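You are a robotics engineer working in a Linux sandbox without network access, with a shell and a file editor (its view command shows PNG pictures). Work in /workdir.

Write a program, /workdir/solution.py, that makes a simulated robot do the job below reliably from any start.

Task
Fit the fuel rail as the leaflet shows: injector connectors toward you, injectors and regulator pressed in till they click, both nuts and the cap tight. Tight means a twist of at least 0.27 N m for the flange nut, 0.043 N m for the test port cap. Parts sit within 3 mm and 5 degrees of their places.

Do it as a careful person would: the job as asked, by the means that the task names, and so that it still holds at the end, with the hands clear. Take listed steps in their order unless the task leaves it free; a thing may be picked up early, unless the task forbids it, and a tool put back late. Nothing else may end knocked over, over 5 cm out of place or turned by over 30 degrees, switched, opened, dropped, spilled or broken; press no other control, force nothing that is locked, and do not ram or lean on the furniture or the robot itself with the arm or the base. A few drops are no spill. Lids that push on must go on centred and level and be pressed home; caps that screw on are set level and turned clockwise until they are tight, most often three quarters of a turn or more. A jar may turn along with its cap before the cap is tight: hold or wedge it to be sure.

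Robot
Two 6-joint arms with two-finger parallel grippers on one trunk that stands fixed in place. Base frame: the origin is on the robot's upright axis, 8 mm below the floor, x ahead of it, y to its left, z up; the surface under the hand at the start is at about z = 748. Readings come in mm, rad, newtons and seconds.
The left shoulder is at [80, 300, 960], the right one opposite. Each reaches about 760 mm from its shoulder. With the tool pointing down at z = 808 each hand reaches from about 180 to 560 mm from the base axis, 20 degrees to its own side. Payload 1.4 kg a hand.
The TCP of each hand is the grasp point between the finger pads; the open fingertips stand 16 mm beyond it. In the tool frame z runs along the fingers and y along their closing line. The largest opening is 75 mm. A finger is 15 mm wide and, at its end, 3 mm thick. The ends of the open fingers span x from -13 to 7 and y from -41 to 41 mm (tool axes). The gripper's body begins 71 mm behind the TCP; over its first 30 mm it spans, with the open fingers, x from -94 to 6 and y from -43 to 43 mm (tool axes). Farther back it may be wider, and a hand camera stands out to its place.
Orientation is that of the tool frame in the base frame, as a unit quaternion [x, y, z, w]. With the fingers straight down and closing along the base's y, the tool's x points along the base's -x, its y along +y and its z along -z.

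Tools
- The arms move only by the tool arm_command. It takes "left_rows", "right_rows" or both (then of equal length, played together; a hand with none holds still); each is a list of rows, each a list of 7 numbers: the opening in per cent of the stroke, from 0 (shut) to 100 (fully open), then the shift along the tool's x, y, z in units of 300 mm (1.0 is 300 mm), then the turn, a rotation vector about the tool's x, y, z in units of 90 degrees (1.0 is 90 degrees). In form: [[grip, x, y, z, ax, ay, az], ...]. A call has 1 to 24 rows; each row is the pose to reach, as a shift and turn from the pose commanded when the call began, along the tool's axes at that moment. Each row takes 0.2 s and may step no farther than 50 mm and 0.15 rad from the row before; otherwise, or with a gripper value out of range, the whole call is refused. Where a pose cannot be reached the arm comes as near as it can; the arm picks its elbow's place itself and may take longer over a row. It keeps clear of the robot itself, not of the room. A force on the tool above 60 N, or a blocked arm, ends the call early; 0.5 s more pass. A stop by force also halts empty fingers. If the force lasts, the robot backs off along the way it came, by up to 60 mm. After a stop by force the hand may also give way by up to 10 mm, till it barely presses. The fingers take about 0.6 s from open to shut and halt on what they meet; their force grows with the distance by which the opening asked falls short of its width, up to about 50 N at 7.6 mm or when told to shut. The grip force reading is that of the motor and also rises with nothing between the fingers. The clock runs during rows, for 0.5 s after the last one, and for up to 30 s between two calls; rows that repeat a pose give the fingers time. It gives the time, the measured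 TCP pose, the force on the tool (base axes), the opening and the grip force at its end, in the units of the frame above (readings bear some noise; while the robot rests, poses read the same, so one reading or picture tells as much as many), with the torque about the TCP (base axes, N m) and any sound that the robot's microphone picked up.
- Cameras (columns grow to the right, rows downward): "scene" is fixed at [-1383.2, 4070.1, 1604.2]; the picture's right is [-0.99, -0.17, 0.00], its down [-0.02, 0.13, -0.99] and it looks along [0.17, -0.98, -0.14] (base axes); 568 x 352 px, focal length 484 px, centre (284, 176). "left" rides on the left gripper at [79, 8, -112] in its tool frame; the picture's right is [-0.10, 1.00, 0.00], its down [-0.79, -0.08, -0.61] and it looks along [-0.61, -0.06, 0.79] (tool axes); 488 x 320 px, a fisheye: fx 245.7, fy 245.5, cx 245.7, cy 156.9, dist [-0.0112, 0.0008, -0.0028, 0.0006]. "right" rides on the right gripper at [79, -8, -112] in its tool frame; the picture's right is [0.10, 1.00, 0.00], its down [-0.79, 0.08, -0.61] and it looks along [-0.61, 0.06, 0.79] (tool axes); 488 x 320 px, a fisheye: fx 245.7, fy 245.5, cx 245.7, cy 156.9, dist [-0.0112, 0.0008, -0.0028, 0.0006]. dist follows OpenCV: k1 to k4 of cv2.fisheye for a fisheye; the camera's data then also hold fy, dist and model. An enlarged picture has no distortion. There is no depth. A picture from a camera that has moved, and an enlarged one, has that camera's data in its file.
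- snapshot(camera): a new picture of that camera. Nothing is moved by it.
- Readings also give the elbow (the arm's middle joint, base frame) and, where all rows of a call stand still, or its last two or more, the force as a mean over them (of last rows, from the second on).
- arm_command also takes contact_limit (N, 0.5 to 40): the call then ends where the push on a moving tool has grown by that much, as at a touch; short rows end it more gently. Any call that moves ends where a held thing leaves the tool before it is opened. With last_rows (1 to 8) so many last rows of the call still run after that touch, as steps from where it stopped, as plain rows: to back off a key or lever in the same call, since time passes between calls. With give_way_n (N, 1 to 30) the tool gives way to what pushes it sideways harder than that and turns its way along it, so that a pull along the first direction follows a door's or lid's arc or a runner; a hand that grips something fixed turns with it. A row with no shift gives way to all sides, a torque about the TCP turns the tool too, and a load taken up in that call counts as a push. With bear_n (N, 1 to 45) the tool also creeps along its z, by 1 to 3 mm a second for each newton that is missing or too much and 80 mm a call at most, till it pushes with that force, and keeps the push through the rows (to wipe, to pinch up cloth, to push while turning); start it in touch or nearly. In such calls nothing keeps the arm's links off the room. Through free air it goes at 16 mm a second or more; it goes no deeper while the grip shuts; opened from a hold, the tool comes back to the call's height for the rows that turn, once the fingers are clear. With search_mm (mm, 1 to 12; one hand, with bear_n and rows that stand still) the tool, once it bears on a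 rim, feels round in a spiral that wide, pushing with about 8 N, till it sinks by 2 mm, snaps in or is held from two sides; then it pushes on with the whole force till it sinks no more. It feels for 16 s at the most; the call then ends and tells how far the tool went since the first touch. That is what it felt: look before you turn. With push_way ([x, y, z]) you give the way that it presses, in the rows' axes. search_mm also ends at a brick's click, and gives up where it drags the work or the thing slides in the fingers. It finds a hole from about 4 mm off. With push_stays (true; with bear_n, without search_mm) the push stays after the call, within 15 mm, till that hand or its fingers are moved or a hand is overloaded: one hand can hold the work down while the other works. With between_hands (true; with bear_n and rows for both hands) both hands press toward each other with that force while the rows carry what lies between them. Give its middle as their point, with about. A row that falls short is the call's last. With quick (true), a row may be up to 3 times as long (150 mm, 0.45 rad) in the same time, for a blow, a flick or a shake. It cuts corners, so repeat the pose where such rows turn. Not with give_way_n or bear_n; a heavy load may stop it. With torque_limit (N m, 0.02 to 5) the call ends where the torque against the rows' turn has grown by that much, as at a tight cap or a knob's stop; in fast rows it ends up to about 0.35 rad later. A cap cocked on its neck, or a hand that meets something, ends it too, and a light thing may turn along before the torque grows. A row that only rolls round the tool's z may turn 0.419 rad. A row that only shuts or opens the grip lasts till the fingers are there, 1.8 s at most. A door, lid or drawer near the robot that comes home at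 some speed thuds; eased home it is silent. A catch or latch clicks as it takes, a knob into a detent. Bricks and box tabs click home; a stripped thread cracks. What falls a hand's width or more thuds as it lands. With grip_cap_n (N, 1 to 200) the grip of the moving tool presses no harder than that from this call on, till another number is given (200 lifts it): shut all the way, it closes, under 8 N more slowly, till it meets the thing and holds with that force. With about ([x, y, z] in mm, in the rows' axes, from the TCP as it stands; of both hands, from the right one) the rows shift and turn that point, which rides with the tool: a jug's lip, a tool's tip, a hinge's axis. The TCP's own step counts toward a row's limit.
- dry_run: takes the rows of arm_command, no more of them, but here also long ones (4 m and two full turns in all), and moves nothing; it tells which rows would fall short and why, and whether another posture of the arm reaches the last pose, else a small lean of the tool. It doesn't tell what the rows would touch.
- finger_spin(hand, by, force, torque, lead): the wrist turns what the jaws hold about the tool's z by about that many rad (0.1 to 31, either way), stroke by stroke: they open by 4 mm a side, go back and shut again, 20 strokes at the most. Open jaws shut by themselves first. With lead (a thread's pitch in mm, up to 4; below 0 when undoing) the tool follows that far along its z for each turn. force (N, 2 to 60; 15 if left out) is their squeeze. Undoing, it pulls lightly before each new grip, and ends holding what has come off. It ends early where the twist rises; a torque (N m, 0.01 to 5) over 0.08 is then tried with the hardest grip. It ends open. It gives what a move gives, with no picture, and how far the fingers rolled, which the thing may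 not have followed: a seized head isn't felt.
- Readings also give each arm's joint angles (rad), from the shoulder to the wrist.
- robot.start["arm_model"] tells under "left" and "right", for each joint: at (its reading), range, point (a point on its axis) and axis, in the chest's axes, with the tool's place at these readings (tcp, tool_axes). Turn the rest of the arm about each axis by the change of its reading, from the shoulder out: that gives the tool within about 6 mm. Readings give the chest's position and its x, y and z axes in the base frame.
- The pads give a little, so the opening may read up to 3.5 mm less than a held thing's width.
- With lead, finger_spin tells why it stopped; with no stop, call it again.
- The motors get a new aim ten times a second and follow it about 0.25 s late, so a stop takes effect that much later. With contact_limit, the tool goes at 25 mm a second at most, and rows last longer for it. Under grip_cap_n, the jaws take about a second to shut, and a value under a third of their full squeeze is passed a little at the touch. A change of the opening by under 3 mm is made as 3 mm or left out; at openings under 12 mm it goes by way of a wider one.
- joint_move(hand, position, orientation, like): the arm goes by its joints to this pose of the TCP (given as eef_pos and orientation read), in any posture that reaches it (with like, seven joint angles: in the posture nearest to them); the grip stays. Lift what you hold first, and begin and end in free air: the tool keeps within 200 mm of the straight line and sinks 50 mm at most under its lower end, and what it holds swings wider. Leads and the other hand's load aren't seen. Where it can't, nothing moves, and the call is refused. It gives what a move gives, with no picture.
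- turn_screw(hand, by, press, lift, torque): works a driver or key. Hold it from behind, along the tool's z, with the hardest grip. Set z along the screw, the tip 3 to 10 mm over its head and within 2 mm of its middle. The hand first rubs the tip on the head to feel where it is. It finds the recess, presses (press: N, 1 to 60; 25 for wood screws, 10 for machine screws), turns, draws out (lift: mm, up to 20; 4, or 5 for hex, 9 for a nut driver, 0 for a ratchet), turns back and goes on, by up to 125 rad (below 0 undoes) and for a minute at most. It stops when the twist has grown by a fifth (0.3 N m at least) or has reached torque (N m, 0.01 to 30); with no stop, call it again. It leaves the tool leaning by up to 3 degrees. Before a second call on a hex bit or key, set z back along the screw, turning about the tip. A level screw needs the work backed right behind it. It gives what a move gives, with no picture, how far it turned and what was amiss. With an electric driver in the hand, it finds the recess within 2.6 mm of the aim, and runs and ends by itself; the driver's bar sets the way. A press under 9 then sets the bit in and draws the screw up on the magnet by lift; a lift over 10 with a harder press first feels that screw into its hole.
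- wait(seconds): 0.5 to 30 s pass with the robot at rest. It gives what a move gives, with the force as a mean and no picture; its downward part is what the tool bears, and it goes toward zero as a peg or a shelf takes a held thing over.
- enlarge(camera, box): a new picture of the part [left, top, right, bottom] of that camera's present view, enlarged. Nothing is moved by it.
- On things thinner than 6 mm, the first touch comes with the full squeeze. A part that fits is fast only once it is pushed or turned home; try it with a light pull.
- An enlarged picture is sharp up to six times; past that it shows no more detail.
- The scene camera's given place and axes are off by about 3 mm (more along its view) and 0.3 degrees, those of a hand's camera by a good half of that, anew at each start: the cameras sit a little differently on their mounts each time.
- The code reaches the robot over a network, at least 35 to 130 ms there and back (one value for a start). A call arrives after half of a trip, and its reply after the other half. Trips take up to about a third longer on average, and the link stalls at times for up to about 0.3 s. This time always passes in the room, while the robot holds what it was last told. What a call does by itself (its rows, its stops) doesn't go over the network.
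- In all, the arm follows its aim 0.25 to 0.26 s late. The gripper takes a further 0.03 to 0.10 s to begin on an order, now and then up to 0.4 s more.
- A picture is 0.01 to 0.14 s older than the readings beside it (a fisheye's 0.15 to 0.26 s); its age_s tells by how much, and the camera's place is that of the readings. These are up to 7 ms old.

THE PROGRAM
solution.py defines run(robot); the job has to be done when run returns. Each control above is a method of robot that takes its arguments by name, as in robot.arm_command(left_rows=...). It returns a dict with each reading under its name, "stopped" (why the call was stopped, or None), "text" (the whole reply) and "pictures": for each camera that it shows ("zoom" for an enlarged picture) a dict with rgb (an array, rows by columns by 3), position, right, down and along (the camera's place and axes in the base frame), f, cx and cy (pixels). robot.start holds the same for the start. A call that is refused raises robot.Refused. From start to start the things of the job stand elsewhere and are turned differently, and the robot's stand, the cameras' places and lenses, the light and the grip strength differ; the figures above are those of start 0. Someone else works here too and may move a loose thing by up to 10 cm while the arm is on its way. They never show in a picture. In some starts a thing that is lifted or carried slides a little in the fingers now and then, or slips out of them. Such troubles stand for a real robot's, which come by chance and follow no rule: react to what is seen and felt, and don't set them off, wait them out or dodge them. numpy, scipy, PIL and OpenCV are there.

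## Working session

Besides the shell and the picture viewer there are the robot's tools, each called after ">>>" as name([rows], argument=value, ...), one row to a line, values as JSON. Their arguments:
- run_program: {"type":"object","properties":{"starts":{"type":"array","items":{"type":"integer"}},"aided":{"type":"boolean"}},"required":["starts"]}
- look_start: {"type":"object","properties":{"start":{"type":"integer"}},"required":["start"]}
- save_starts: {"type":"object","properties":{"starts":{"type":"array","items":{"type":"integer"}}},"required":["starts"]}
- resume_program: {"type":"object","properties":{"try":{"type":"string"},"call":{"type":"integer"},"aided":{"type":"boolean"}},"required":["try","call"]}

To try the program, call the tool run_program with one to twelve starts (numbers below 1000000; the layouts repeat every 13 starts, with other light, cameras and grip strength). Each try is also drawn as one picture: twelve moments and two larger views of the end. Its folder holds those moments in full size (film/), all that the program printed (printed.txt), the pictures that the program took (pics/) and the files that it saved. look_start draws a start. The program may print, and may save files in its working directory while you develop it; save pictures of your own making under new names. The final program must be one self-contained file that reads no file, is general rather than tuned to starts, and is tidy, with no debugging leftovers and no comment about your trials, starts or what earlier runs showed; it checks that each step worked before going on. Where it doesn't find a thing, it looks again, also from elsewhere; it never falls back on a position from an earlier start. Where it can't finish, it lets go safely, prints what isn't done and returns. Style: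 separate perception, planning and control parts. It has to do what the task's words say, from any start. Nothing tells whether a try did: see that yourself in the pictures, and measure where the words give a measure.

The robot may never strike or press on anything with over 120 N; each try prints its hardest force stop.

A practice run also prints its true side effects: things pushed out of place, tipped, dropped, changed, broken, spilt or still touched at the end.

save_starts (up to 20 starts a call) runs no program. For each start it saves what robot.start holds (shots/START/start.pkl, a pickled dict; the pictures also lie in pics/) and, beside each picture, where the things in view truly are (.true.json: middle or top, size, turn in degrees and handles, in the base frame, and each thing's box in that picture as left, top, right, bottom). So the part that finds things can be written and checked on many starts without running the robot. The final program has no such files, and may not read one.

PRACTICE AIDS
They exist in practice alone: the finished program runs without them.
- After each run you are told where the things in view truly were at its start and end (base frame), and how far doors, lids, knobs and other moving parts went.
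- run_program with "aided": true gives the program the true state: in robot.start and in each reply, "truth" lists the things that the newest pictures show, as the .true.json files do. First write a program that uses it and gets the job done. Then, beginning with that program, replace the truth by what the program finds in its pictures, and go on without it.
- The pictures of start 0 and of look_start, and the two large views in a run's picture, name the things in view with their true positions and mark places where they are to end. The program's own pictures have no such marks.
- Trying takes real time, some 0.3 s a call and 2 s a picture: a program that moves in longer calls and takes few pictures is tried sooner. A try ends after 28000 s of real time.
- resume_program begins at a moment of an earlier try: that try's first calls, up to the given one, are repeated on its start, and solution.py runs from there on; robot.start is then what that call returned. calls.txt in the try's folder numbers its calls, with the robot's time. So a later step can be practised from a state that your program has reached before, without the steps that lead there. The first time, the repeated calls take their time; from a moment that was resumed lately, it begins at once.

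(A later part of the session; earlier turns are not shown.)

```bash
cd /workdir && cat src/k_handling.py
```

```text
SQUEEZE = {'seal': 200, 'injector': 200, 'spacer': 35, 'rail': 200, 'nut': 35, 'cap': 12, 'regulator': 200,
           'driver': 200}
CLICKING = ('injector', 'regulator')
SEAL_PINCH, MOST_SAG = 1.9, 66.0
FLEX = 0.2    # mm per N by which a blocked hand is read to go on
LEADS, THREAD_LENGTHS = {'nut': 1.25, 'cap': 0.8}, {'nut': 8.8, 'cap': 2.4}
TIGHT = {'nut': 0.27, 'cap': 0.043}
SURELY_TIGHT = {'nut': 1.5 * TIGHT['nut'], 'cap': 2 * TIGHT['cap']}
CRANK_SQUEEZES = {'nut': (8, 200), 'cap': (14, 20)}    # to run down and to tighten


class Load:
    """A part in a hand: its pose in the tool frame, its width there, and whether it cannot swivel."""

    def __init__(self, part, frame, width, firm):
        self.part, self.frame, self.width, self.firm = part, frame, width, firm
        self.setbacks, self.snapped = 0, False

    @property
    def middle(self):
        return self.part.at(self.frame).middle


class Observer(Station):
    """Measures things in close pictures."""

    @staticmethod
    def outline(thing):
        """Points that frame a thing for an enlarged picture."""
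        balls = thing.balls()
        return (balls[:, None, :3] + balls[:, None, 3:] * np.vstack([np.eye(3), -np.eye(3)])).reshape(-1, 3)

    def see(self, thing, pictures, focus, doubt):
        """The pose of a thing, held or not, in close pictures; None if it doesn't show there."""
        guess, others = thing, self.world.solids(thing)
        for arm in self.arms.values():
            if arm.load and arm.load.part is thing:
                guess, others = arm.held, others + [arm.hand]
            elif arm.load:
                others = self.world.solids(thing, arm.load.part) + [arm.hand, arm.held]
        fit = measure(guess, pictures, focus, doubt, others)
        if fit.match < 0.66:
            wider = measure(guess, pictures, focus, 9 * doubt, others, restarts=20)
            dbg('   wider %.2f %.2f' % (fit.match, wider.match))  #dev
            margin = 0.015 if thing.kind == 'driver' else 0.1
            if wider.match > max(fit.match + margin, 0.7 * (thing.kind in SMALL and guess is thing)):
                fit = wider
        if thing.kind == 'injector' and 0.45 < fit.match < 0.74:
            fit = respun(fit, pictures, others)
        dbg('   see', 'held' if guess is not thing else '', thing.kind, 'm %.2f n %d' % (fit.match, fit.count), carry(fit.thing.frame @ inverse(guess.frame), focus) - focus, difference(fit.thing.frame, guess.frame)[3:] / DEG)  #dev
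        for picture in pictures: note('measure', picture=picture, thing=guess, fit=fit.thing, others=others, focus=focus, doubt=doubt, match=fit.match, held=guess is not thing)  #dev
        least = 0.35 if thing.kind == 'seal' and guess is not thing else 0.52
        return fit.thing.frame if likeness(fit, pictures, others) > least and fit.count > 20 else None

    def register(self, arm, thing, pictures, focus, doubt, most=np.inf):
        """Corrects where the arm and its pictures are believed to be, from a known thing in them.

        Returns the pose of the thing as it is seen to be turned about the focus.
        """
        frame = self.see(thing, pictures, focus, doubt)
        shift = None if frame is None else focus - carry(frame @ inverse(thing.frame), focus)
        if shift is None or length(shift) > most:
            raise Setback(f'the {thing.kind} is not where it was')
        arm.model.local = arm.model.local + shift
        for picture in pictures:
            picture.repose(thing.frame @ inverse(frame) @ picture.camera)
        return shifted(frame, shift)

    def anchor(self, arm, part, spot):
        """With the arm registered to a loose part: corrects the places of both by the big things near a spot."""
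        def shift_both(shift):
            part.frame, arm.model.local = shifted(part.frame, shift), arm.model.local + shift

        if length(arm.model.local) > 7:
            shift_both(-arm.model.local)
        near = [thing for thing in self.world.solids(part) if thing.size.max() > 200 and thing.distance(spot[None])[0] < 45
                and thing.place[2] + thing.size[2] > part.middle[2] - 1]
        for thing in near:
            frame = self.see(thing, [arm.look(spot[None], 100)], spot, spread(3, 0.3))
            shift = ORIGIN if frame is None else carry(frame @ inverse(thing.frame), spot) - spot
            if thing is near[0]:
                shift_both(-shift)
            else:
                thing.frame = shifted(thing.frame, shift * [1, 1, 0])
        shift_both(self.world.rested(part).place - part.place)

    def check_load(self, arm, pictures, shift, turn_deg, spin_deg):
        """Finds how the part sits in the hand."""
        part = arm.load.part
        doubt = spread((shift, 0.25, shift), (turn_deg / 3, turn_deg, turn_deg / 3), axes_of(arm.tool))
        doubt += spread(0, (0, 0, spin_deg * (part.kind in ('injector', 'nut'))), axes_of(arm.held.frame))
        if part.kind == 'seal' and len(pictures) == 1:
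            doubt = spread((shift, shift, 0.1), 0.5, axes_of(pictures[0].camera))
        frame = self.see(part, pictures, carry(arm.tool, PAD_MIDDLE), doubt)
        if frame is None and arm.width > 5 and part.kind not in LONG:
            fit, merit = pose_part(part.kind, arm.held.middle, pictures, part.scale, self.world.solids(part))
            dbg('   in hand anew %.2f' % merit)  #dev
            frame = fit.thing.frame if merit > 0.6 else None
        if frame is None and part.kind != 'seal':
            raise Setback(f'the {part.kind} is not in the hand as it was taken')
        if frame is None or part.at(frame).distance(carry(arm.tool, [FRONT_CORNER, BACK_CORNER, PAD_DEEP])).min() > 3.5:
            raise LostGrip(f'the {part.kind} is no longer between the fingers')
        arm.load.frame = inverse(arm.tool) @ frame

    def range_load(self, arm, pictures):
        """Corrects the arm along its own line of sight by where its load shows in pictures from aside."""
        held = arm.held
        doubt = spread((0.4, 0.4, 3), 0.4, swing(Z, unit(held.middle - place_of(arm.camera))))
        fit = measure(held, pictures, held.middle, doubt, self.world.solids(arm.load.part) + [arm.hand], restarts=6)
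        dbg('   ranged m %.2f n %d' % (fit.match, fit.count), fit.thing.middle - held.middle)  #dev
        if fit.match > 0.5 and fit.count > 20:
            arm.model.local = arm.model.local + fit.thing.middle - held.middle

    def review(self, arm, part, host, doubt):
        """Measures, against its host, how a part sits that the arm has just let go of."""
        pictures = [arm.look(np.vstack([self.outline(part), part.place + ring_points(18, [-18, 0], 6)]), 5)]
        wide = [arm.look(part.place[None], 85)] if part.kind == 'nut' else []
        self.register(arm, host, pictures + wide, part.place, spread(0.8, 0.25))
        frame = self.see(part, pictures, part.place, doubt)
        if frame is None:
            raise Setback(f'the {part.kind} is not where it was put')
        part.frame = frame

    def view_part(self, part, earlier=()):
        top = self.outline(part)[:, 2].max() + 2
        return self.view(part.middle * [1, 1, 0] + ring_points(0.2 * part.size.max(), [top], 6), (220, 280, 340), earlier)

    def register_host(self, arm, berth):
        self.register(arm, berth.host, [arm.look(berth.mouth[None], 85)], berth.mouth, spread(2.5, 0.3))

    def follow_host(self, berth):
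        """Measures a light host anew, as it may have been pushed aside, and takes its berth along."""
        host = berth.host
        arm = self.view(host.place + ring_points(host.size.max() / 3, [host.size[2] + 2], 6), (280, 340))
        frame = self.see(host, [arm.look(self.outline(host), 30)], berth.mouth, spread((8, 8, 2), (0.2, 0.2, 6)))
        if frame is not None:
            berth.frame = shifted(berth.frame, carry(frame @ inverse(host.frame), berth.mouth) - berth.mouth)
            host.frame = frame

    def find_anew(self, part, *spots):
        """Looks for a part at the spots, then round about; it is struck off if it isn't found."""
        self.world.things.remove(part)
        found = next(filter(None, (self.inspect(part.kind, spot) for spot in spots)), None) or self.seek(part.kind, part.middle)
        if found:
            part.frame = found.frame
            self.world.things.append(part)

    def relocate(self, part):
        """Makes sure that a part is where it is believed to be, or else finds out where it has got to."""
        try:
            arm = self.view_part(part)
            part.frame = self.register(arm, part, [arm.look(self.outline(part), 20)], part.middle, spread(4, 4))
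            self.anchor(arm, part, part.middle)
        except Setback:
            self.find_anew(part, *[part.middle] * (part.kind not in LONG))

    def mouths(self, arm, berth):
        """The points at which the load will meet its host."""
        if arm.load.part.kind == 'rail':
            return self.world.manifold.point([(STUD_X, y, STUD_TOP) for y in STUD_Y])
        return berth.mouth[None]

    def post_viewers(self, arm, berth):
        """The arms whose cameras see the load over its berth; the free one is brought to look from aside."""
        mouths, viewers = self.mouths(arm, berth), []
        for viewer in (arm, self.other(arm)):
            try:
                if viewer is not arm:
                    points = np.vstack([mouth + ring_points(15, (1, 9), 5) for mouth in mouths])
                    self.view(points, (230, 300, 380, 470), [arm.camera], 0.4 * len(mouths), [viewer])
                self.register(viewer, berth.host, [viewer.look(mouths, 85)], berth.mouth, spread(2.5, 0.3))
                viewers.append(viewer)
            except Setback as setback:
                dbg('  no view', viewer.side, setback)  #dev
                continue
        return viewers

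    def sight(self, arm, berth, viewers, spin_deg=2):
        """Finds where the load is against the mouth of its berth."""
        mouths, seen, registered = self.mouths(arm, berth), [], []
        scenes = [np.vstack([self.outline(arm.held), berth.mouth + ring_points(20, [-20, 0], 6)])]
        scenes += [mouth + ring_points(30, [-45, 5], 6) for mouth in mouths if len(mouths) > 1]
        for viewer in viewers:
            pictures = [viewer.look(scene, 4) for scene in scenes[:1 if viewer is arm else None]]
            with suppress(Setback):
                self.register(viewer, berth.host, pictures, berth.mouth, spread(0.6, 0.2), 3.5)
                registered.append(viewer)
            seen += pictures * (viewer is arm or viewer in registered)
        if not registered:
            raise Setback(f'the place of the {arm.load.part.kind} is not to be seen')
        squeezed = arm.load.part.kind == 'seal' and len(seen) == 2
        self.check_load(arm, seen[:1] if squeezed else seen, 1.5, 3, spin_deg)
        if squeezed:
            self.range_load(arm, seen[1:])
        dbg('  sight', arm.held.place - berth.mouth, truly(arm.robot, arm.load.part.kind, arm.held.middle))  #dev


class Handler(Observer):
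    """Takes parts up and sets them down, guided by the hands' cameras."""

    def __init__(self, robot):
        super().__init__(robot)
        self.clicked, self.slips, self.setbacks = set(), Counter(), Counter()
        self.stance = None

    def go_to(self, arm, tool, opening=FULL_OPENING):
        self.stance = tool
        q, margin = arm.model.solve(shifted(tool, arm.model.local))
        if margin < 0.02:
            raise Setback(f'the {arm.side} arm cannot reach there')
        self.go(arm, q, opening)

    @staticmethod
    def home_in(arm, goal, point=ORIGIN, tolerance=1.2):
        for _ in range(3):
            arm.glide(goal, point=point)
            if length(arm.shortfall(point)) < tolerance:
                break

    def plan(self, part, goals, arm=None):
        """The first hop of the best way for a part, which the arm may be holding, to one of the berths."""
        held = arm and (arm.side, inverse(arm.load.frame), arm.load.width, arm.load.firm)
        cost, hops = plan_hops(self.world, self.calibration.models, part, goals, held)
        dbg(' plan', part.kind, '%.2f' % cost, desc(part, hops))  #dev
        if not hops:
            raise NoGrip(f'there is no way to bring the {part.kind} to its place')
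        return hops[0]

    def room(self, arm, part, hop):
        """The gap that the hand will have beside the part."""
        tool = part.frame @ hop.take_grip
        stops = np.stack([tool, opened(tool, (hop.take_opening - hop.width) / 2), shifted(tool, LIFT * Z)])
        q, margins = arm.model.solve(stops)
        balls = arm_balls(arm.model, q[:2], hand_balls([hop.width, hop.take_opening]))
        dbg('  room %.1f' % self.world.clearance(balls, self.world.without(part), 9).min(), margins.min(), arm.model.local)  #dev
        return self.world.clearance(balls, self.world.without(part), 4).min() if margins.min() > 0.02 else -np.inf

    def grasp(self, part, hop):
        """Shuts a hand on the part and returns its arm; None if the part turns out to lie so that there's no room."""
        arm, grip, width, opening = self.arms[hop.side], hop.take_grip, hop.width, hop.take_opening

        def goal(back):
            return opened(part.frame @ grip, (opening - width) / 2) @ pose(-back * Z)

        upright = axis_of(part.frame)[2] > 0.99 and part.kind not in ('injector', 'driver')
        turn = (0.3, 0.3, 6 if part.kind == 'nut' else 1) if upright else (2, 2, 3)
        self.go_to(arm, part.frame @ grip @ pose(-BACK_OFF * Z), opening)
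        for back, slack in ((16, 4), (0, 1)):
            pinch = carry(part.frame @ grip, PAD_MIDDLE)
            part.frame = self.register(arm, part, [arm.look(self.outline(part), 2 + 2 * slack)], pinch, spread(slack, turn))
            if back:
                self.anchor(arm, part, pinch)
                if (room := self.room(arm, part, hop)) < -0.8:
                    return None
                if part.kind == 'seal':
                    grip, hop.held_grip = (shifted(tool, min(3.8 - room, 1.2) * Z) for tool in (grip, hop.held_grip))
            self.home_in(arm, goal(back), tolerance=1.3 + back)
        if length(arm.shortfall()) > 4.5:
            raise Bump(f'the fingers meet something beside the {part.kind}')
        dbg('  at grip', arm.shortfall(), arm.force)  #dev
        arm.relax()
        rows = arm.line(arm.tool @ inverse(goal(0)) @ part.frame @ grip, 3)
        shut = width - SEAL_PINCH - 0.5 * min(self.slips[part], 4) if part.kind == 'seal' else 0
        openings = np.r_[np.linspace(opening, width + 2, len(rows) + 1)[1:-1], [shut] * 3]
        with suppress(LostGrip):
            arm.play(settling(settling(rows)), openings, free=False, grip_cap_n=SQUEEZE[part.kind])
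        if arm.width > width:
            arm.grip(shut)
        if part.kind == 'nut':
            self.get_off_flange(arm, width)
        if part.kind == 'seal':
            self.trim_pinch(arm, width, shut)
< truncated lines 273-392 >
...n until it comes down near the middle."""
            trim = ORIGIN
            for _ in range(4 * (arm.load.part.kind == 'seal')):
                depth = move(-3.5, 3, trim)
                miss = (arm.held.place - berth.mouth - aside) * [1, 1, 0]
                if length(miss) < 1.15 or arm.width < arm.asked - 2:
                    return depth
                trim = (trim - miss) / 2
                move(5, 4, trim)
            return move(-3.5, 3, trim)

        def astray():
            tips = carry(inverse(arm.tool), self.mouths(arm, berth))
            miss = carry(arm.tool, tips) - carry(self.aim(arm, berth.frame), tips)
            return length(miss[:, :2]).max() > 1.5 or axis_of(arm.held.frame)[2] < np.cos(1.5 * DEG)

        inside, aside = 0 if arm.load.part.kind in THREADED else min(7.0, berth.depth + 1), ORIGIN
        viewers = self.post_viewers(arm, berth)
        move(6, 8)
        for aside in np.vstack([ORIGIN, ORIGIN, ring_points(1.2, [0], 3), ring_points(2.4, [0], 5)]):
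            self.sight(arm, berth, viewers)
            if length(difference(self.aim(arm, berth.frame), arm.tool)[3:]) > 12 * DEG:
                raise Setback(f'the {arm.load.part.kind} has turned in the fingers')
            if astray():
                move(4, 5)
            if dip() > min(1.5, inside - 3):
                if inside < 5 or move(-inside, 3) > inside - 3.5 + FLEX * max(arm.force[2] - 3, 0):
                    return
            arm.glide(shifted(arm.tool, 5 * Z), pace=4)
        raise Setback(f'the {arm.load.part.kind} does not go in')

    def lower(self, arm, berth, height):
        """Goes down until the load is at that height over its pose in the berth; where it sticks, it is wiggled.

        The soft wrist turns friction from below into a push aside, which jams; so a force straight down leads the way.
        """
        tip, goal = place_of(arm.load.frame), shifted(arm.tool, (place_of(berth.frame) - arm.held.place + height)[2] * Z)
        for force in (2 * bool(berth.host), 4, 6, 8):
            arm.relax()
            if force > 4:
                self.wiggle(arm)
                arm.relax()
            rows = settling(arm.line(goal, 4))
            to_go = np.abs(arm.model.tool(rows)[:, 2, 3] - goal[2, 3])
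            leads = np.minimum(force, to_go / arm.kinematics.sag(arm.q))
            arm.play(rows, None, np.outer(leads, arm.preload(arm.q, np.r_[-Z, ORIGIN], tip)), free=False)
            dbg('  lowered', arm.held.place - place_of(berth.frame), arm.force)  #dev
            if arm.shortfall(tip)[2] > height - 5 or not berth.host:
                return
        raise Setback(f'the {arm.load.part.kind} sticks on its way in')

    @staticmethod
    def bear_down(arm, point, forces, rock=False):
        """Pushes down by a point of the tool, harder and harder and at last rocking, unless its load snaps in."""
        forces = np.unique(np.minimum(forces, MOST_SAG / arm.kinematics.sag(arm.q)))
        for push in [[-force * Z] for force in forces] + [ring_points(aside, [-forces[-1]], 12) for aside in (3, 7)] * rock:
            if not (arm.load and arm.load.snapped):
                arm.push(push, point)
                dbg('  press %.0f' % -push[0][2], difference(arm.tool @ pose(point), arm.intended_tool @ pose(point)) * U6, arm.force, arm.width)  #dev
                arm.follow(0.5 * rock)
        arm.push([ORIGIN], point)

    @staticmethod
    def wiggle(arm):
        """Pushes the load lightly down and toward all sides, so that it finds the middle of its hole."""
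        arm.push([*ring_points(2.5, [-1.5, -3], 8), -6 * Z, -6 * Z, ORIGIN], place_of(arm.load.frame))

    def tamp(self, part, spot, opening, forces, bias=ORIGIN):
        """Presses on a spot of a part with the fingertips, biased square to their closing line; returns the arm."""
        options = [(*press_stance(self.world, arm.model, arm.q, spot, opening, self.world.without(part)), arm)
                   for arm in self.arms.values()]
        cost, tool, tip, arm = min(options, key=lambda option: option[0])
        if not np.isfinite(cost):
            raise Setback(f'no hand can press on the {part.kind}')
        dbg(' tamp', arm.side, cost, tip, arm.kinematics.sag(arm.model.solve(tool)[0]))  #dev
        tool = shifted(tool, bias - dot(bias, axis_of(tool, 1)) * axis_of(tool, 1))
        self.go_to(arm, shifted(tool, 8 * Z) @ pose(-18 * Z), opening)
        self.register(arm, self.world.manifold, [arm.look(spot[None], 85)], spot, spread(2.5, 0.3))
        self.home_in(arm, shifted(tool, 7 * Z), tip, 2)
        with suppress(Setback):
            self.register(arm, self.world.manifold, [arm.look(spot[None], margin) for margin in (30, 85)], spot, spread(1, 0.25), 4)
        arm.glide(tool, pace=3, free=False)
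        self.bear_down(arm, tip, forces)
        arm.glide(shifted(tool, 6 * Z) @ pose(-25 * Z))
        return arm

    def let_go(self, arm, opening):
        arm.load.part.frame = arm.held.frame
        if arm.load.snapped and arm.load.part.kind in CLICKING:
            self.clicked.add(arm.load.part)
        gap, arm.load = (opening - arm.load.width) / 2, None
        arm.relax()
        rows = np.vstack([arm.intended] * 2)
        with suppress(Setback):
            rows = np.vstack([arm.intended, arm.line(opened(arm.tool, gap), 2)])
        arm.play(settling(rows), np.r_[np.linspace(arm.width + 4, opening, len(rows)), opening], free=False)
        self.retreat(arm)

    def put_aside(self, arm):
        """Lays the load on a free spot, however it sits in the hand."""
        opening = arm.load.width + 12
        tool = unloading_stance(self.world, arm.model, arm.load.part, arm.load.frame, opening)
        if tool is None:
            raise Setback(f'there is no place to lay the {arm.load.part.kind} down')
        self.go_to(arm, shifted(tool, HOVER * Z))
        arm.glide(tool, pace=3, free=False)
        self.let_go(arm, opening)

    def draw(self, part, berth):
        """Draws a part out of its berth, and sets the berth to where the cameras then take the part to have stood."""
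        if arm := self.grasp(part, self.plan(part, [berth])):
            start = arm.tool
            arm.glide(shifted(start, (berth.depth - 6) * Z), pace=5, free=False)
            in_mouth, rise = arm.q, place_of(arm.tool - start)[2]
            arm.glide(shifted(start, (berth.depth + 8) * Z), pace=5)
            arm.model.local = ORIGIN
            self.sight(arm, berth, self.post_viewers(arm, berth))
            berth.frame = shifted(arm.model.tool(in_mouth) @ arm.load.frame, -rise * Z)
        return arm

    def shove(self, driver, berth, part, start):
        """Takes the driver from its berth, unless it is in hand, and pushes a part farther from its start."""
        if not (arm := self.holder() or self.draw(driver, berth)):
            return
        self.check_load(arm, [arm.look(self.outline(arm.held))], 1.5, 5, 0)
        push = plan_shove(self.world, self.calibration.models, arm.side, driver, arm.load.frame, part, part.middle - start)
        if not push:
            raise Setback(f'the {part.kind} cannot be pushed')
        dbg(' shove', self.world.manifold.local(part.middle), push.shift, '%.1f' % push.merit, push.outcome, truly(arm.robot, 'driver', arm.held.middle))  #dev
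        self.go_to(arm, self.aim(arm, push.stops[0]))
        with suppress(Setback):
            self.register(arm, self.world.manifold, [arm.look(push.floor[None], 130)], push.floor, spread(2.5, 0.3), 9)
        nose = place_of(arm.load.frame)
        arm.glide(self.aim(arm, push.stops[1]), pace=6, point=nose)
        down = arm.shortfall(nose)[2] > -8
        for stop in push.stops[[3, 4] if down else [0]]:
            dbg('  nose', self.world.manifold.local(arm.held.place), arm.shortfall(nose), arm.force)  #dev
            arm.glide(self.aim(arm, stop), pace=6, point=nose)
        part.frame = shifted(part.frame, 0.8 * down * push.outcome)
        self.find_anew(part)
        if part in self.world.things:
            self.relocate(part)

    @staticmethod
    def retreat(arm):
        """Draws an open hand back along its fingers, as far as the arm can.

        Fingertips that don't open are wedged in a hole, and come out only once they are shut a little.
        """
        opening = arm.asked
        if arm.width < opening - 8:
            arm.grip(opening)
        if arm.width < opening - 8:
            dbg('  WEDGED')  #dev
            with suppress(Setback):
                arm.grip(max(arm.width - 3, 0))
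                arm.glide(shifted(arm.tool, 5 * Z), pace=3, free=False)
            arm.grip(opening)
        for back in (BACK_OFF, 25, 12):
            with suppress(Setback):
                return arm.glide(arm.tool @ pose(-back * Z))


class Fastener(Handler):
    """Screws parts on with the fingers, stroke by stroke, with the hand swinging round the thread."""

    def swing(self, arm, crank, part, start, end, pace=45.0):
        """Turns the part clockwise; returns the twist (N m) that the arm feels about the thread at the end."""
        rows = arm.rows(crank.tools(part.place, np.linspace(start, end, 17), LEADS[part.kind] * part.scale), pace)
        with suppress(LostGrip):
            arm.play(settling(rows), free=False)
        return arm.torque[2] + np.cross(place_of(arm.tool) - part.place, arm.force)[2] / 1000

    @staticmethod
    def holds_fast(arm):
        """Pulls lightly on what the hand holds; False if that comes up."""
        arm.glide(shifted(arm.tool, 8 * Z), pace=3, free=False)
        dbg('  pulled', arm.shortfall(np.array(PAD_TIP)), arm.force)  #dev
        return arm.shortfall(np.array(PAD_TIP))[2] - FLEX * arm.force[2] > 2.3

    def start_thread(self, part, seat):
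        """Sets a part level on its thread and turns it till it has caught."""
        arm, hop = self.deliver(part, seat)
        part.frame = frame = shifted(seat.frame, THREAD_LENGTHS[part.kind] * part.scale * Z)
        crank = Crank(self.world, arm.model, part, seat, shifted(self.aim(arm, frame), -part.place))
        span = max(crank.span, 30 * DEG)
        for depth in (1, 3, 5):
            pressed = part.at(shifted(frame, -depth * Z))
            arm.glide(crank.tools(pressed.place), pace=3, free=False)
            self.swing(arm, crank, pressed, 0, span, 30)
            if self.holds_fast(arm):
                self.let_go(arm, hop.put_opening)
                part.frame = frame
                return
            arm.play(arm.rows(crank.tools(pressed.place + 8 * Z, np.linspace(span, 0, 17)), 30))
        raise Setback(f'the {part.kind} does not catch its thread')

    def tighten(self, arm, crank, part, idle):
        """One stroke in short steps, up to a twist well over what is asked for; returns the twists that were felt."""
        angle, twists = 0.0, [0.0, 0.0]
        while angle < crank.span and min(twists[-2:]) < SURELY_TIGHT[part.kind] and arm.width > 5:
            step = min(np.interp(twists[-1], (0.1, 0.4), (20, 4)) * DEG, crank.span - angle)
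            twists.append(self.swing(arm, crank, part, angle, angle + step, 25) - idle)
            angle += step
        dbg('  twists', np.array(twists[2:]), 'idle %.2f' % idle, arm.width)  #dev
        return np.array(twists)

    def swing_back(self, arm, crank, part, seat):
        """Opens and returns for the next stroke; the part's height is measured or, where it is hidden, reckoned."""
        arm.relax()
        turned = -difference(arm.tool, crank.tools(part.place))[5]
        rows = arm.rows(crank.tools(part.place, np.linspace(turned, 0, 17)), 48)
        arm.play(np.vstack([arm.intended, arm.intended, rows, rows[-1]]), crank.opening)
        sunk = min(turned / (2 * np.pi) * LEADS[part.kind] * part.scale, (part.place - place_of(seat.frame))[2])
        part.frame = shifted(part.frame, -sunk * Z)
        with suppress(Setback):
            self.review(arm, part, seat.host, spread((0.05, 0.05, 0.8), (0.1, 0.1, 30)))

    def run_down(self, arm, crank, part, seat):
        """Makes strokes until the part is felt to be tight, or the pads have long slipped on a cap that is down.

        The cap's small twist hardly shows beside the joints' friction, so it gets three turns at the least.
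        """
        lead, is_nut = LEADS[part.kind] * part.scale, part.kind == 'nut'
        per_turn = int(np.ceil(2 * np.pi / crank.span - 0.01))
        heights, idles, tight_steps, stalls = [], [0.1], [], 0
        for stroke in range(12 * per_turn):
            heights.append((part.place - place_of(seat.frame))[2])
            stalls = (stalls + 1) * (stroke >= per_turn and heights[-1 - per_turn] - heights[-1] < 0.3 * lead)
            may_end = is_nut or stroke * crank.span > 5.9 * np.pi
            if stalls > per_turn and may_end and heights[-1] > 1.5:
                break
            if stalls > per_turn and may_end and not is_nut:
                return
            firm = stalls > 0 or is_nut and heights[-1] < 1.3
            self.home_in(arm, crank.tools(part.place), np.array(PAD_TIP))
            arm.shut(CRANK_SQUEEZES[part.kind][int(firm)], crank.width + 3)
            if arm.width < crank.width - 3.5:
                raise LostGrip(f'the {part.kind} is not on its thread')
            if firm:
                twists = self.tighten(arm, crank, part, np.percentile(idles, 40))
                tight_steps.append(is_nut * (twists > 1.2 * TIGHT[part.kind]).sum())
                slips_when_tight = sum(tight_steps) > 2 and np.count_nonzero(tight_steps) > 1
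                if may_end and (twists[-2:].min() >= SURELY_TIGHT[part.kind] or slips_when_tight):
                    return
            else:
                idles.append(self.swing(arm, crank, part, 0, crank.span))
            dbg('  stroke h %.2f T %.2f' % (heights[-1], idles[-1]), arm.width, arm.shortfall(), truly(arm.robot, part.kind, part.at(seat.frame).middle))  #dev
            self.swing_back(arm, crank, part, seat)
        raise Setback(f'the {part.kind} does not run down its thread')

    def screw_on(self, part, seat):
        if self.holder() or not seat.holds(part):
            self.start_thread(part, seat)
        crank, arm = max(((Crank(self.world, arm.model, part, seat), arm) for arm in self.arms.values()),
                         key=lambda option: option[0].merit)
        dbg(' crank', arm.side, crank.span / DEG, angle_between(axis_of(crank.grip), -Z) / DEG)  #dev
        if not crank.span:
            raise Setback(f'no hand can turn the {part.kind}')
        self.go_to(arm, crank.tools(part.place) @ pose(-BACK_OFF / 2 * Z), crank.opening)
        self.register_host(arm, seat)
        part.frame = pose(np.r_[seat.mouth[:2], part.place[2]])
        with suppress(Setback):
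            self.review(arm, part, seat.host, spread((0.3, 0.3, 1.5), (0.1, 0.1, 30)))
        self.run_down(arm, crank, part, seat)
        arm.relax()
        arm.play([arm.intended] * 3, crank.opening)
        self.retreat(arm)
        return arm
```

```bash
cd /workdir && cat src/l_job.py
```

```text
DEPTHS = {'seal': BOSS_TOP - SEAL_FLOOR, 'injector': NOZZLE, 'spacer': STUD_TOP - POST_TOP,
          'rail': STUD_TOP - RAIL_SEAT - TAB_LOW, 'nut': STUD_TOP - RAIL_SEAT - TAB_TOP,
          'cap': PORT_TOP - PORT_FOOT, 'regulator': SPIGOT}
PUSHES = (14, 20, 27, 35, 41, 47)
SHIFT_LIMIT, TURN_LIMIT = 3.0, 5 * DEG
MOST_ATTEMPTS, MOST_SHOVES = 14, 12
TROUBLES = (Setback, ValueError)    # a fit to pictures that show too little ends in a ValueError


class Job(Fastener):
    """The steps of the leaflet."""

    def __init__(self, robot):
        super().__init__(robot)
        self.fitted, self.presses = [], Counter()

    def seats(self, kind):
        """The seats of that kind, the one farthest from the arms first."""
        manifold = self.world.manifold
        host = self.world.of_kind('rail')[0] if kind in ('cap', 'regulator') else manifold
        seats = [Berth(pose(place, axes_of(manifold.frame)), 0.0, host, DEPTHS[kind] * manifold.scale)
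                 for place in manifold.point(SEATS[kind])]
        return sorted(seats, key=lambda seat: -min(length(seat.mouth - arm.kinematics.base) for arm in self.arms.values()))

    def free_seats(self, kind):
        return [seat for seat in self.seats(kind) if not any(part.kind == kind and seat.holds(part) for part in self.fitted)]

    def in_seat(self, part):
        return any(length((part.place - place)[:2]) < 12 and part.place[2] > place[2] - 6
                   for place in self.world.manifold.point(SEATS[part.kind]))

    def taking_cost(self, part, world):
        return Relay(world, self.calibration.models, part, []).taking_cost()

    def fit_seal(self, part, seat):
        forces = PUSHES[1:4]
        if not seat.holds(part) or axis_of(part.frame)[2] < np.cos(16 * DEG):
            arm, hop = self.deliver(part, Berth(shifted(seat.frame, 2 * Z), 0.0, seat.host, seat.depth - 2))
            self.wiggle(arm)
            self.let_go(arm, hop.put_opening)
            self.review(arm, part, seat.host, spread(1, 4))
            dbg('  released', part.place - place_of(seat.frame), axis_of(part.frame)[:2] / DEG, truly(arm.robot, 'seal', part.middle))  #dev
            if length((part.place - seat.mouth)[:2]) > 3 or axis_of(part.frame)[2] < np.cos(16 * DEG):
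                return arm
            forces = [22]
        top = np.r_[(part.place + seat.mouth)[:2] / 2, place_of(seat.frame)[2] + SEAL_HEIGHT * part.scale]
        return self.tamp(part, top, 15 * part.scale, forces, np.clip(-25 * axis_of(part.frame) * [1, 1, 0], -3, 3))

    def click_in(self, part, seat):
        """If a part doesn't click, it is let go to be taken anew where it stands or, every other time, drawn out."""
        arm, hop = self.deliver(part, seat)
        self.lower(arm, seat, 0)
        if hop.firm:
            self.bear_down(arm, np.array(PAD_MIDDLE), PUSHES, rock=True)
            self.presses[part] += 1
            if not arm.load.snapped and self.presses[part] % 2 == 0:
                raise Setback(f'the {part.kind} has not clicked')
        self.let_go(arm, hop.put_opening)
        return arm

    def fit_spacer(self, part, seat):
        arm, hop = self.deliver(part, seat)
        self.lower(arm, seat, 2)
        self.let_go(arm, hop.put_opening)
        return arm

    def fit_rail(self, part, seat):
        if seat.holds(part):
            high_end = np.sign(axis_of(part.frame, 1)[2]) * PITCH
            return self.tamp(part, part.point((0, high_end, BAR_TOP)), 0, PUSHES[2:5])
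        arm, hop = self.deliver(part, seat)
        self.lower(arm, seat, 0)
        self.bear_down(arm, np.array(PAD_MIDDLE), PUSHES[:3])
        self.let_go(arm, hop.put_opening)
        return arm

    def misfit(self, arm, part, seat):
        """How far the arm sees a part off its seat, as shares of the limits on shift and turn."""
        part.frame = seat.frame
        self.review(arm, part, seat.host, spread(1, {'rail': (0.4, 1, 0.2), 'nut': (1, 1, 30)}.get(part.kind, 4)))
        miss = difference(part.frame, seat.frame)
        turn = angle_between(axis_of(part.frame), Z) if part.kind in ROUND else length(miss[3:])
        shift = length(miss[:3]) + (part.kind == 'rail') * PITCH * abs(axis_of(part.frame, 1)[2])
        dbg('RESULT', '%.1f mm %.1f deg' % (shift, turn / DEG), truly(arm.robot, part.kind, part.at(seat.frame).middle, self.world))  #dev
        return np.array([shift / SHIFT_LIMIT, turn / TURN_LIMIT])

    def judge(self, part, seat, strictness, arm=None):
        """Counts a part as fitted if the arm sees it within that share of the limits; in doubt, it looks from elsewhere."""
        allowed, shares = np.array([1, max(strictness, 0.75 * (part in self.clicked))]), []
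        with suppress(Setback):
            shares += [self.misfit(arm, part, seat)] if arm else []
        if not shares or part in self.clicked and (shares[0] > allowed).any():
            arm = self.view_part(part, [arm.camera] if arm else [])
            self.register_host(arm, seat)
            shares.append(self.misfit(arm, part, seat))
        if (np.mean(shares, axis=0) < allowed).all() and (part in self.clicked or part.kind not in CLICKING):
            part.frame = seat.frame
            self.fitted.append(part)

    def fit(self, part, seat, strictness):
        step = {'seal': self.fit_seal, 'injector': self.click_in, 'spacer': self.fit_spacer, 'rail': self.fit_rail,
                'nut': self.screw_on, 'cap': self.screw_on, 'regulator': self.click_in}[part.kind]
        self.judge(part, seat, strictness, step(part, seat))

    def free_hand(self, arm):
        """Opens a hand that holds nothing any more and takes it clear."""
        if arm.load:
            part = arm.load.part
            fall = self.world.ground(arm.held.middle[None])[0] - arm.held.middle + part.size.min() / 2 * Z
            part.frame, arm.load = shifted(arm.held.frame, fall * (fall[2] < -part.size.max() / 2)), None
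        elif self.router(arm, arm.width).gaps(arm.q) > 10:
            return
        arm.relax()
        arm.play([arm.intended] * 3, min(arm.width + 12, FULL_OPENING), free=False)
        self.retreat(arm)

    def recover(self, part, setback):
        """Lifts a part that is still held; else frees the hands, looks for the part and gets it within reach."""
        arm, lost = self.holder(), isinstance(setback, LostGrip)
        self.slips[part] += lost
        self.setbacks[part] += 1
        if arm and arm.width > 0.77 * arm.load.width and not (lost and part.kind == 'seal'):
            with suppress(Setback):
                arm.glide(shifted(arm.tool, 22 * Z), free=False)
            arm.load.setbacks, arm.load.snapped = arm.load.setbacks + 1, False
            if part.kind in LONG or arm.load.setbacks < 3 and not isinstance(setback, NoGrip):
                return
            self.put_aside(arm)
        for arm in self.arms.values():
            self.free_hand(arm)
        self.relocate(part)
        stuck = isinstance(setback, NoGrip) or self.setbacks[part] > 2
        if stuck and part.kind not in LONG and not self.in_seat(part) and self.taking_cost(part, self.world) > 2.5:
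            self.rake(part)

    def attempt(self, part, step, *arguments):
        """Tells whether a step with a part ran without a setback."""
        self.stance = None
        try:
            step(part, *arguments)
            return True
        except TROUBLES as setback:
            dbg('SETBACK', setback, '' if isinstance(setback, Setback) else 'CRASH ' + traceback.format_exc()[-900:])  #dev
            if self.stance is not None and not isinstance(setback, NoGrip):
                self.world.mishaps.append((self.stance, 0.8 if isinstance(setback, Bump) else 0.25))
            with suppress(*TROUBLES):
                self.recover(part, setback)
            return False

    def bring(self, part, *berths):
        self.leave(*self.deliver(part, *berths))

    def rake(self, part):
        """Pushes a part that is hard to take out into the open with the nut driver, and puts that back."""
        world, start = self.world, part.middle
        for stand, driver in zip(world.of_kind('stand'), world.of_kind('driver')):
            berth = Berth(load_of(stand)[0].frame, 0.0, stand, DRIVER_DEPTH * stand.scale)
            outcomes = Counter()
            while (outcomes[True] < MOST_SHOVES and outcomes[False] < 4 and {part, driver} <= set(world.things)
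                   and self.taking_cost(part, world) > 1.3 + 0.1 * outcomes[True]):
                outcomes[self.attempt(driver, self.shove, berth, part, start)] += 1
            for _ in range(MOST_ATTEMPTS):
                astray = self.holder() or driver in world.things and not berth.holds(driver)
                if astray and not self.attempt(driver, self.bring, berth):
                    with suppress(*TROUBLES):
                        self.follow_host(berth)

    def loose(self, *kinds):
        """The part of these kinds that a hand still holds, or else those that aren't fitted."""
        arm = self.holder()
        if arm and arm.load.part.kind in kinds:
            return [arm.load.part]
        if arm:
            self.put_aside(arm)
        return [part for part in self.world.of_kind(*kinds) if part not in self.fitted]

    def fit_all(self, kind):
        """Fills the seats of one kind, first with parts that are in or at them; False if many attempts in a row fail."""
        def rank(part, seat):
            aloof = part.distance(seat.mouth[None], 30)[0] > 25
            return not seat.holds(part), aloof, failures[part] // 2, seats.index(seat), -part.place[0]

        failures = Counter()
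        while self.free_seats(kind) and sum(failures.values()) < MOST_ATTEMPTS:
            if not self.loose(kind):
                self.world.things += filter(None, [self.seek(kind)])
            seats, parts = self.free_seats(kind), self.loose(kind)
            if not parts:
                return False
            part, seat = min(((part, seat) for part in parts for seat in seats), key=lambda pair: rank(*pair))
            strictness = 0.55 if failures[part] < 3 else 1.0
            if not self.attempt(part, self.fit, seat, strictness) and part in self.clicked and not self.holder():
                self.attempt(part, self.judge, seat, strictness)
            failures = Counter() if part in self.fitted else failures + Counter([part])
        return not self.free_seats(kind)

    def hemmed_in(self, part):
        """Whether a part will be hard to take by the time that its turn has come."""
        world = self.world.with_fitted(('injector',) if part.kind == 'injector' else ('injector', 'rail'))
        return self.taking_cost(part, world) > 2

    def fetch(self, part):
        """Brings a part out into the open, and rather not next to the rail, which may have to be turned round."""
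        world = self.world
        berths = [berth for berth in stations(world, part, self.seats(part.kind)[0]) if berth.host is not world.manifold]
        for berth in berths:
            berth.fee += 0.7 * any(rail.distance(berth.mouth[None], 130)[0] < 120 for rail in world.of_kind('rail'))
        self.bring(part, *berths)

    def lay_out(self):
        """Fetches the parts that lie too close to the manifold while there is still room to do so."""
        tries = Counter()
        for _ in range(12):
            parts = [part for part in self.loose(*CLICKING) if self.holder() or tries[part] < 5
                     and self.world.manifold.distance(part.middle[None], 90)[0] < 89 and self.hemmed_in(part)]
            if not parts:
                break
            part = min(parts, key=lambda part: (tries[part], -abs(self.world.manifold.local(part.middle)[1])))
            dbg('FETCH', part.kind, self.world.manifold.local(part.middle))  #dev
            self.attempt(part, self.fetch)
            tries[part] += 1

    def look_round(self):
        for arm in self.arms.values():
            arm.travel([self.parking(arm)])
        for arm in self.arms.values():
            self.calibrate(arm)
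        self.survey()

    def put_back(self, arm):
        self.bring(arm.load.part, Berth(arm.load.part.frame))

    def put_straight_down(self, arm):
        balls = arm.held.balls()
        gap = (balls[:, 2] - balls[:, 3] - self.world.ground(balls[:, :3])[:, 2]).min()
        with suppress(Setback):
            arm.glide(shifted(arm.tool, -max(gap, 0) * Z), pace=4, free=False)
        self.let_go(arm, arm.width + 12)

    def wind_up(self):
        """Lays down what a hand still holds, in the best way that works, and takes both hands clear."""
        for way in (self.put_back, self.put_aside, self.put_straight_down):
            if arm := self.holder():
                with suppress(*TROUBLES):
                    way(arm)
        for arm in self.arms.values():
            with suppress(*TROUBLES):
                self.park(arm)

    def undone(self):
        counts = {kind: len(seats) - sum(part.kind == kind for part in self.fitted) for kind, seats in SEATS.items()}
        return [f'{count} {kind}' for kind, count in counts.items() if count]


def run(robot):
    job = Job(robot)
    try:
        job.look_round()
        job.lay_out()
        all(job.fit_all(kind) for kind in SEATS)
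    except TROUBLES as setback:
        print('Stopped:', setback)
    job.wind_up()
    print('Not fitted: ' + ', '.join(job.undone()) if job.undone() else 'The fuel rail is fitted.')
```

```bash
cd /workdir && sed -n 270,395p src/k_handling.py
```

```text
            self.get_off_flange(arm, width)
        if part.kind == 'seal':
            self.trim_pinch(arm, width, shut)
        dbg('  gripped', arm.width, round(width, 1), arm.shortfall(), arm.force)  #dev
        askew = length(difference(grip, hop.held_grip)[3:])
        if not -5 < arm.width - width < 3 + 2 * (part.kind == 'nut') + 20 * askew:
            raise Setback(f'the {part.kind} is not between the fingers')
        miss = inverse(arm.tool) @ part.frame @ grip
        arm.load = Load(part, pose(-miss[1, 3] * Y) @ miss @ inverse(hop.held_grip), width, hop.firm)
        return arm

    @staticmethod
    def get_off_flange(arm, width):
        """Grips a nut anew, higher up, while the fingers hold only its flange, from which they would slip."""
        for _ in range(3):
            if arm.width > width + 0.8:
                dbg('  on flange', arm.width)  #dev
                arm.grip(width + 11)
                arm.glide(shifted(arm.tool, 1.3 * Z), pace=2)
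                arm.shut(SQUEEZE['nut'], width)

    @staticmethod
    def trim_pinch(arm, width, shut):
        """Pinches a seal anew while the fingers squash it or barely hold it; higher up if they hold its boss."""
        for _ in range(4):
            if abs(arm.width - shut) > 0.7:
                dbg('  pinch off %.1f' % (arm.width - shut))  #dev
                on_boss = arm.width > width + 3
                with suppress(LostGrip):
                    arm.grip(max(arm.width, width) + 7)
                    if on_boss:
                        arm.glide(shifted(arm.tool, 1.3 * Z), pace=2)
                    arm.grip(shut)

    def twist(self, arm, berth):
        """Turns the load where it stands to its pose in the berth; False if the hand has no room for that."""
        viewers = []
        for _ in range(4):
            viewers = viewers or self.post_viewers(arm, berth)
            self.sight(arm, berth, viewers, 6)
            goal = self.aim(arm, pose(arm.held.place, axes_of(berth.frame)))
            turn = length(difference(goal, arm.tool)[3:])
            if turn < 1.2 * DEG:
                break
            if turn > 7 * DEG:
                self.park(self.other(arm))
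                viewers = []
            arm.relax()
            try:
                rows = arm.line(goal, 25, place_of(arm.load.frame))
            except Setback:
                return False
            if Router(self.world, arm.model, self.bystanders(arm), hand_balls(arm.width)).gaps(rows).min() < 1:
                return False
            arm.play(settling(rows), free=False)
            dbg('  twisted', len(rows), difference(arm.held.frame, berth.frame) * U6)  #dev
        return True

    def lift(self, arm, hop, goals):
        """Lifts the load; returns the hop, or another one if the part has shifted in the fingers."""
        arm.glide(shifted(arm.tool, LIFT * Z), pace=5)
        self.check_load(arm, [arm.look(self.outline(arm.held))], 1.5, 3, 5)
        strayed = difference(inverse(arm.load.frame), hop.held_grip)
        if hop.put_grip is None or length(strayed[:3]) > 4 or length(strayed[3:]) > 8 * DEG:
            return self.plan(arm.load.part, goals, arm)
        return hop

    def deliver(self, part, *goals):
        """Moves a part, by as many hops as it takes, until it is held in the mouth of one of the berths."""
        for _ in range(10):
            arm = self.holder()
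            hop = self.plan(part, goals, arm)
            if arm:
                self.set_down(arm, hop)
            elif not (arm := self.grasp(part, hop)):
                continue
            elif part in self.clicked or not (part.kind in CLICKING and hop.berth.holds(part) and self.twist(arm, hop.berth)):
                hop = self.lift(arm, hop, goals)
                self.clicked.discard(part)
                self.set_down(arm, hop)
            self.park(self.other(arm))
            if hop.berth in goals:
                return arm, hop
            self.leave(arm, hop)
        raise Setback(f'the {part.kind} cannot be taken as its place needs it')

    def leave(self, arm, hop):
        """Lowers the load into the hop's berth and lets go of it."""
        part, berth = arm.load.part, hop.berth
        self.lower(arm, berth, -1.5)
        self.let_go(arm, hop.put_opening)
        if berth.host:
            part.frame = pose(place_of(berth.frame), axes_of(part.frame))
            self.review(arm, part, berth.host, spread((0.5, 0.5, 3), (2, 2, 8)))
        else:
            part.frame = self.world.rested(part).frame

    @staticmethod
    def aim(arm, goal, like=None):
        """The tool pose that has the load at the goal; a round part is turned about as in the like pose."""
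        if arm.load.part.kind in ROUND:
            held = axes_of((arm.intended_tool if like is None else like) @ arm.load.frame)
            goal = pose(place_of(goal), swing(held[:, 2], axis_of(goal)) @ held)
        return goal @ inverse(arm.load.frame)

    def set_down(self, arm, hop):
        berth = hop.berth
        self.go_to(arm, shifted(self.aim(arm, berth.frame, berth.frame @ hop.put_grip), (berth.depth + HOVER) * Z))
        if berth.host:
            self.enter(arm, berth)
        else:
            arm.glide(self.aim(arm, shifted(berth.frame, 5 * Z)))

    def enter(self, arm, berth):
        """Brings the load, from above, some way into the mouth of a berth."""
        def move(height, pace, trim=ORIGIN):
            arm.glide(self.aim(arm, shifted(berth.frame, (berth.depth + height) * Z + aside + trim)), None, pace,
                      place_of(arm.load.frame), height > 0)
            dbg('  at', height, arm.held.place - berth.mouth, difference(arm.tool, self.aim(arm, berth.frame))[3:] / DEG, arm.force)  #dev
            return (berth.mouth - arm.held.place)[2]

        def dip():
            """A seal tips over on the rim, so it is lifted again until it comes down near the middle."""
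            trim = ORIGIN
            for _ in range(4 * (arm.load.part.kind == 'seal')):
                depth = move(-3.5, 3, trim)
```

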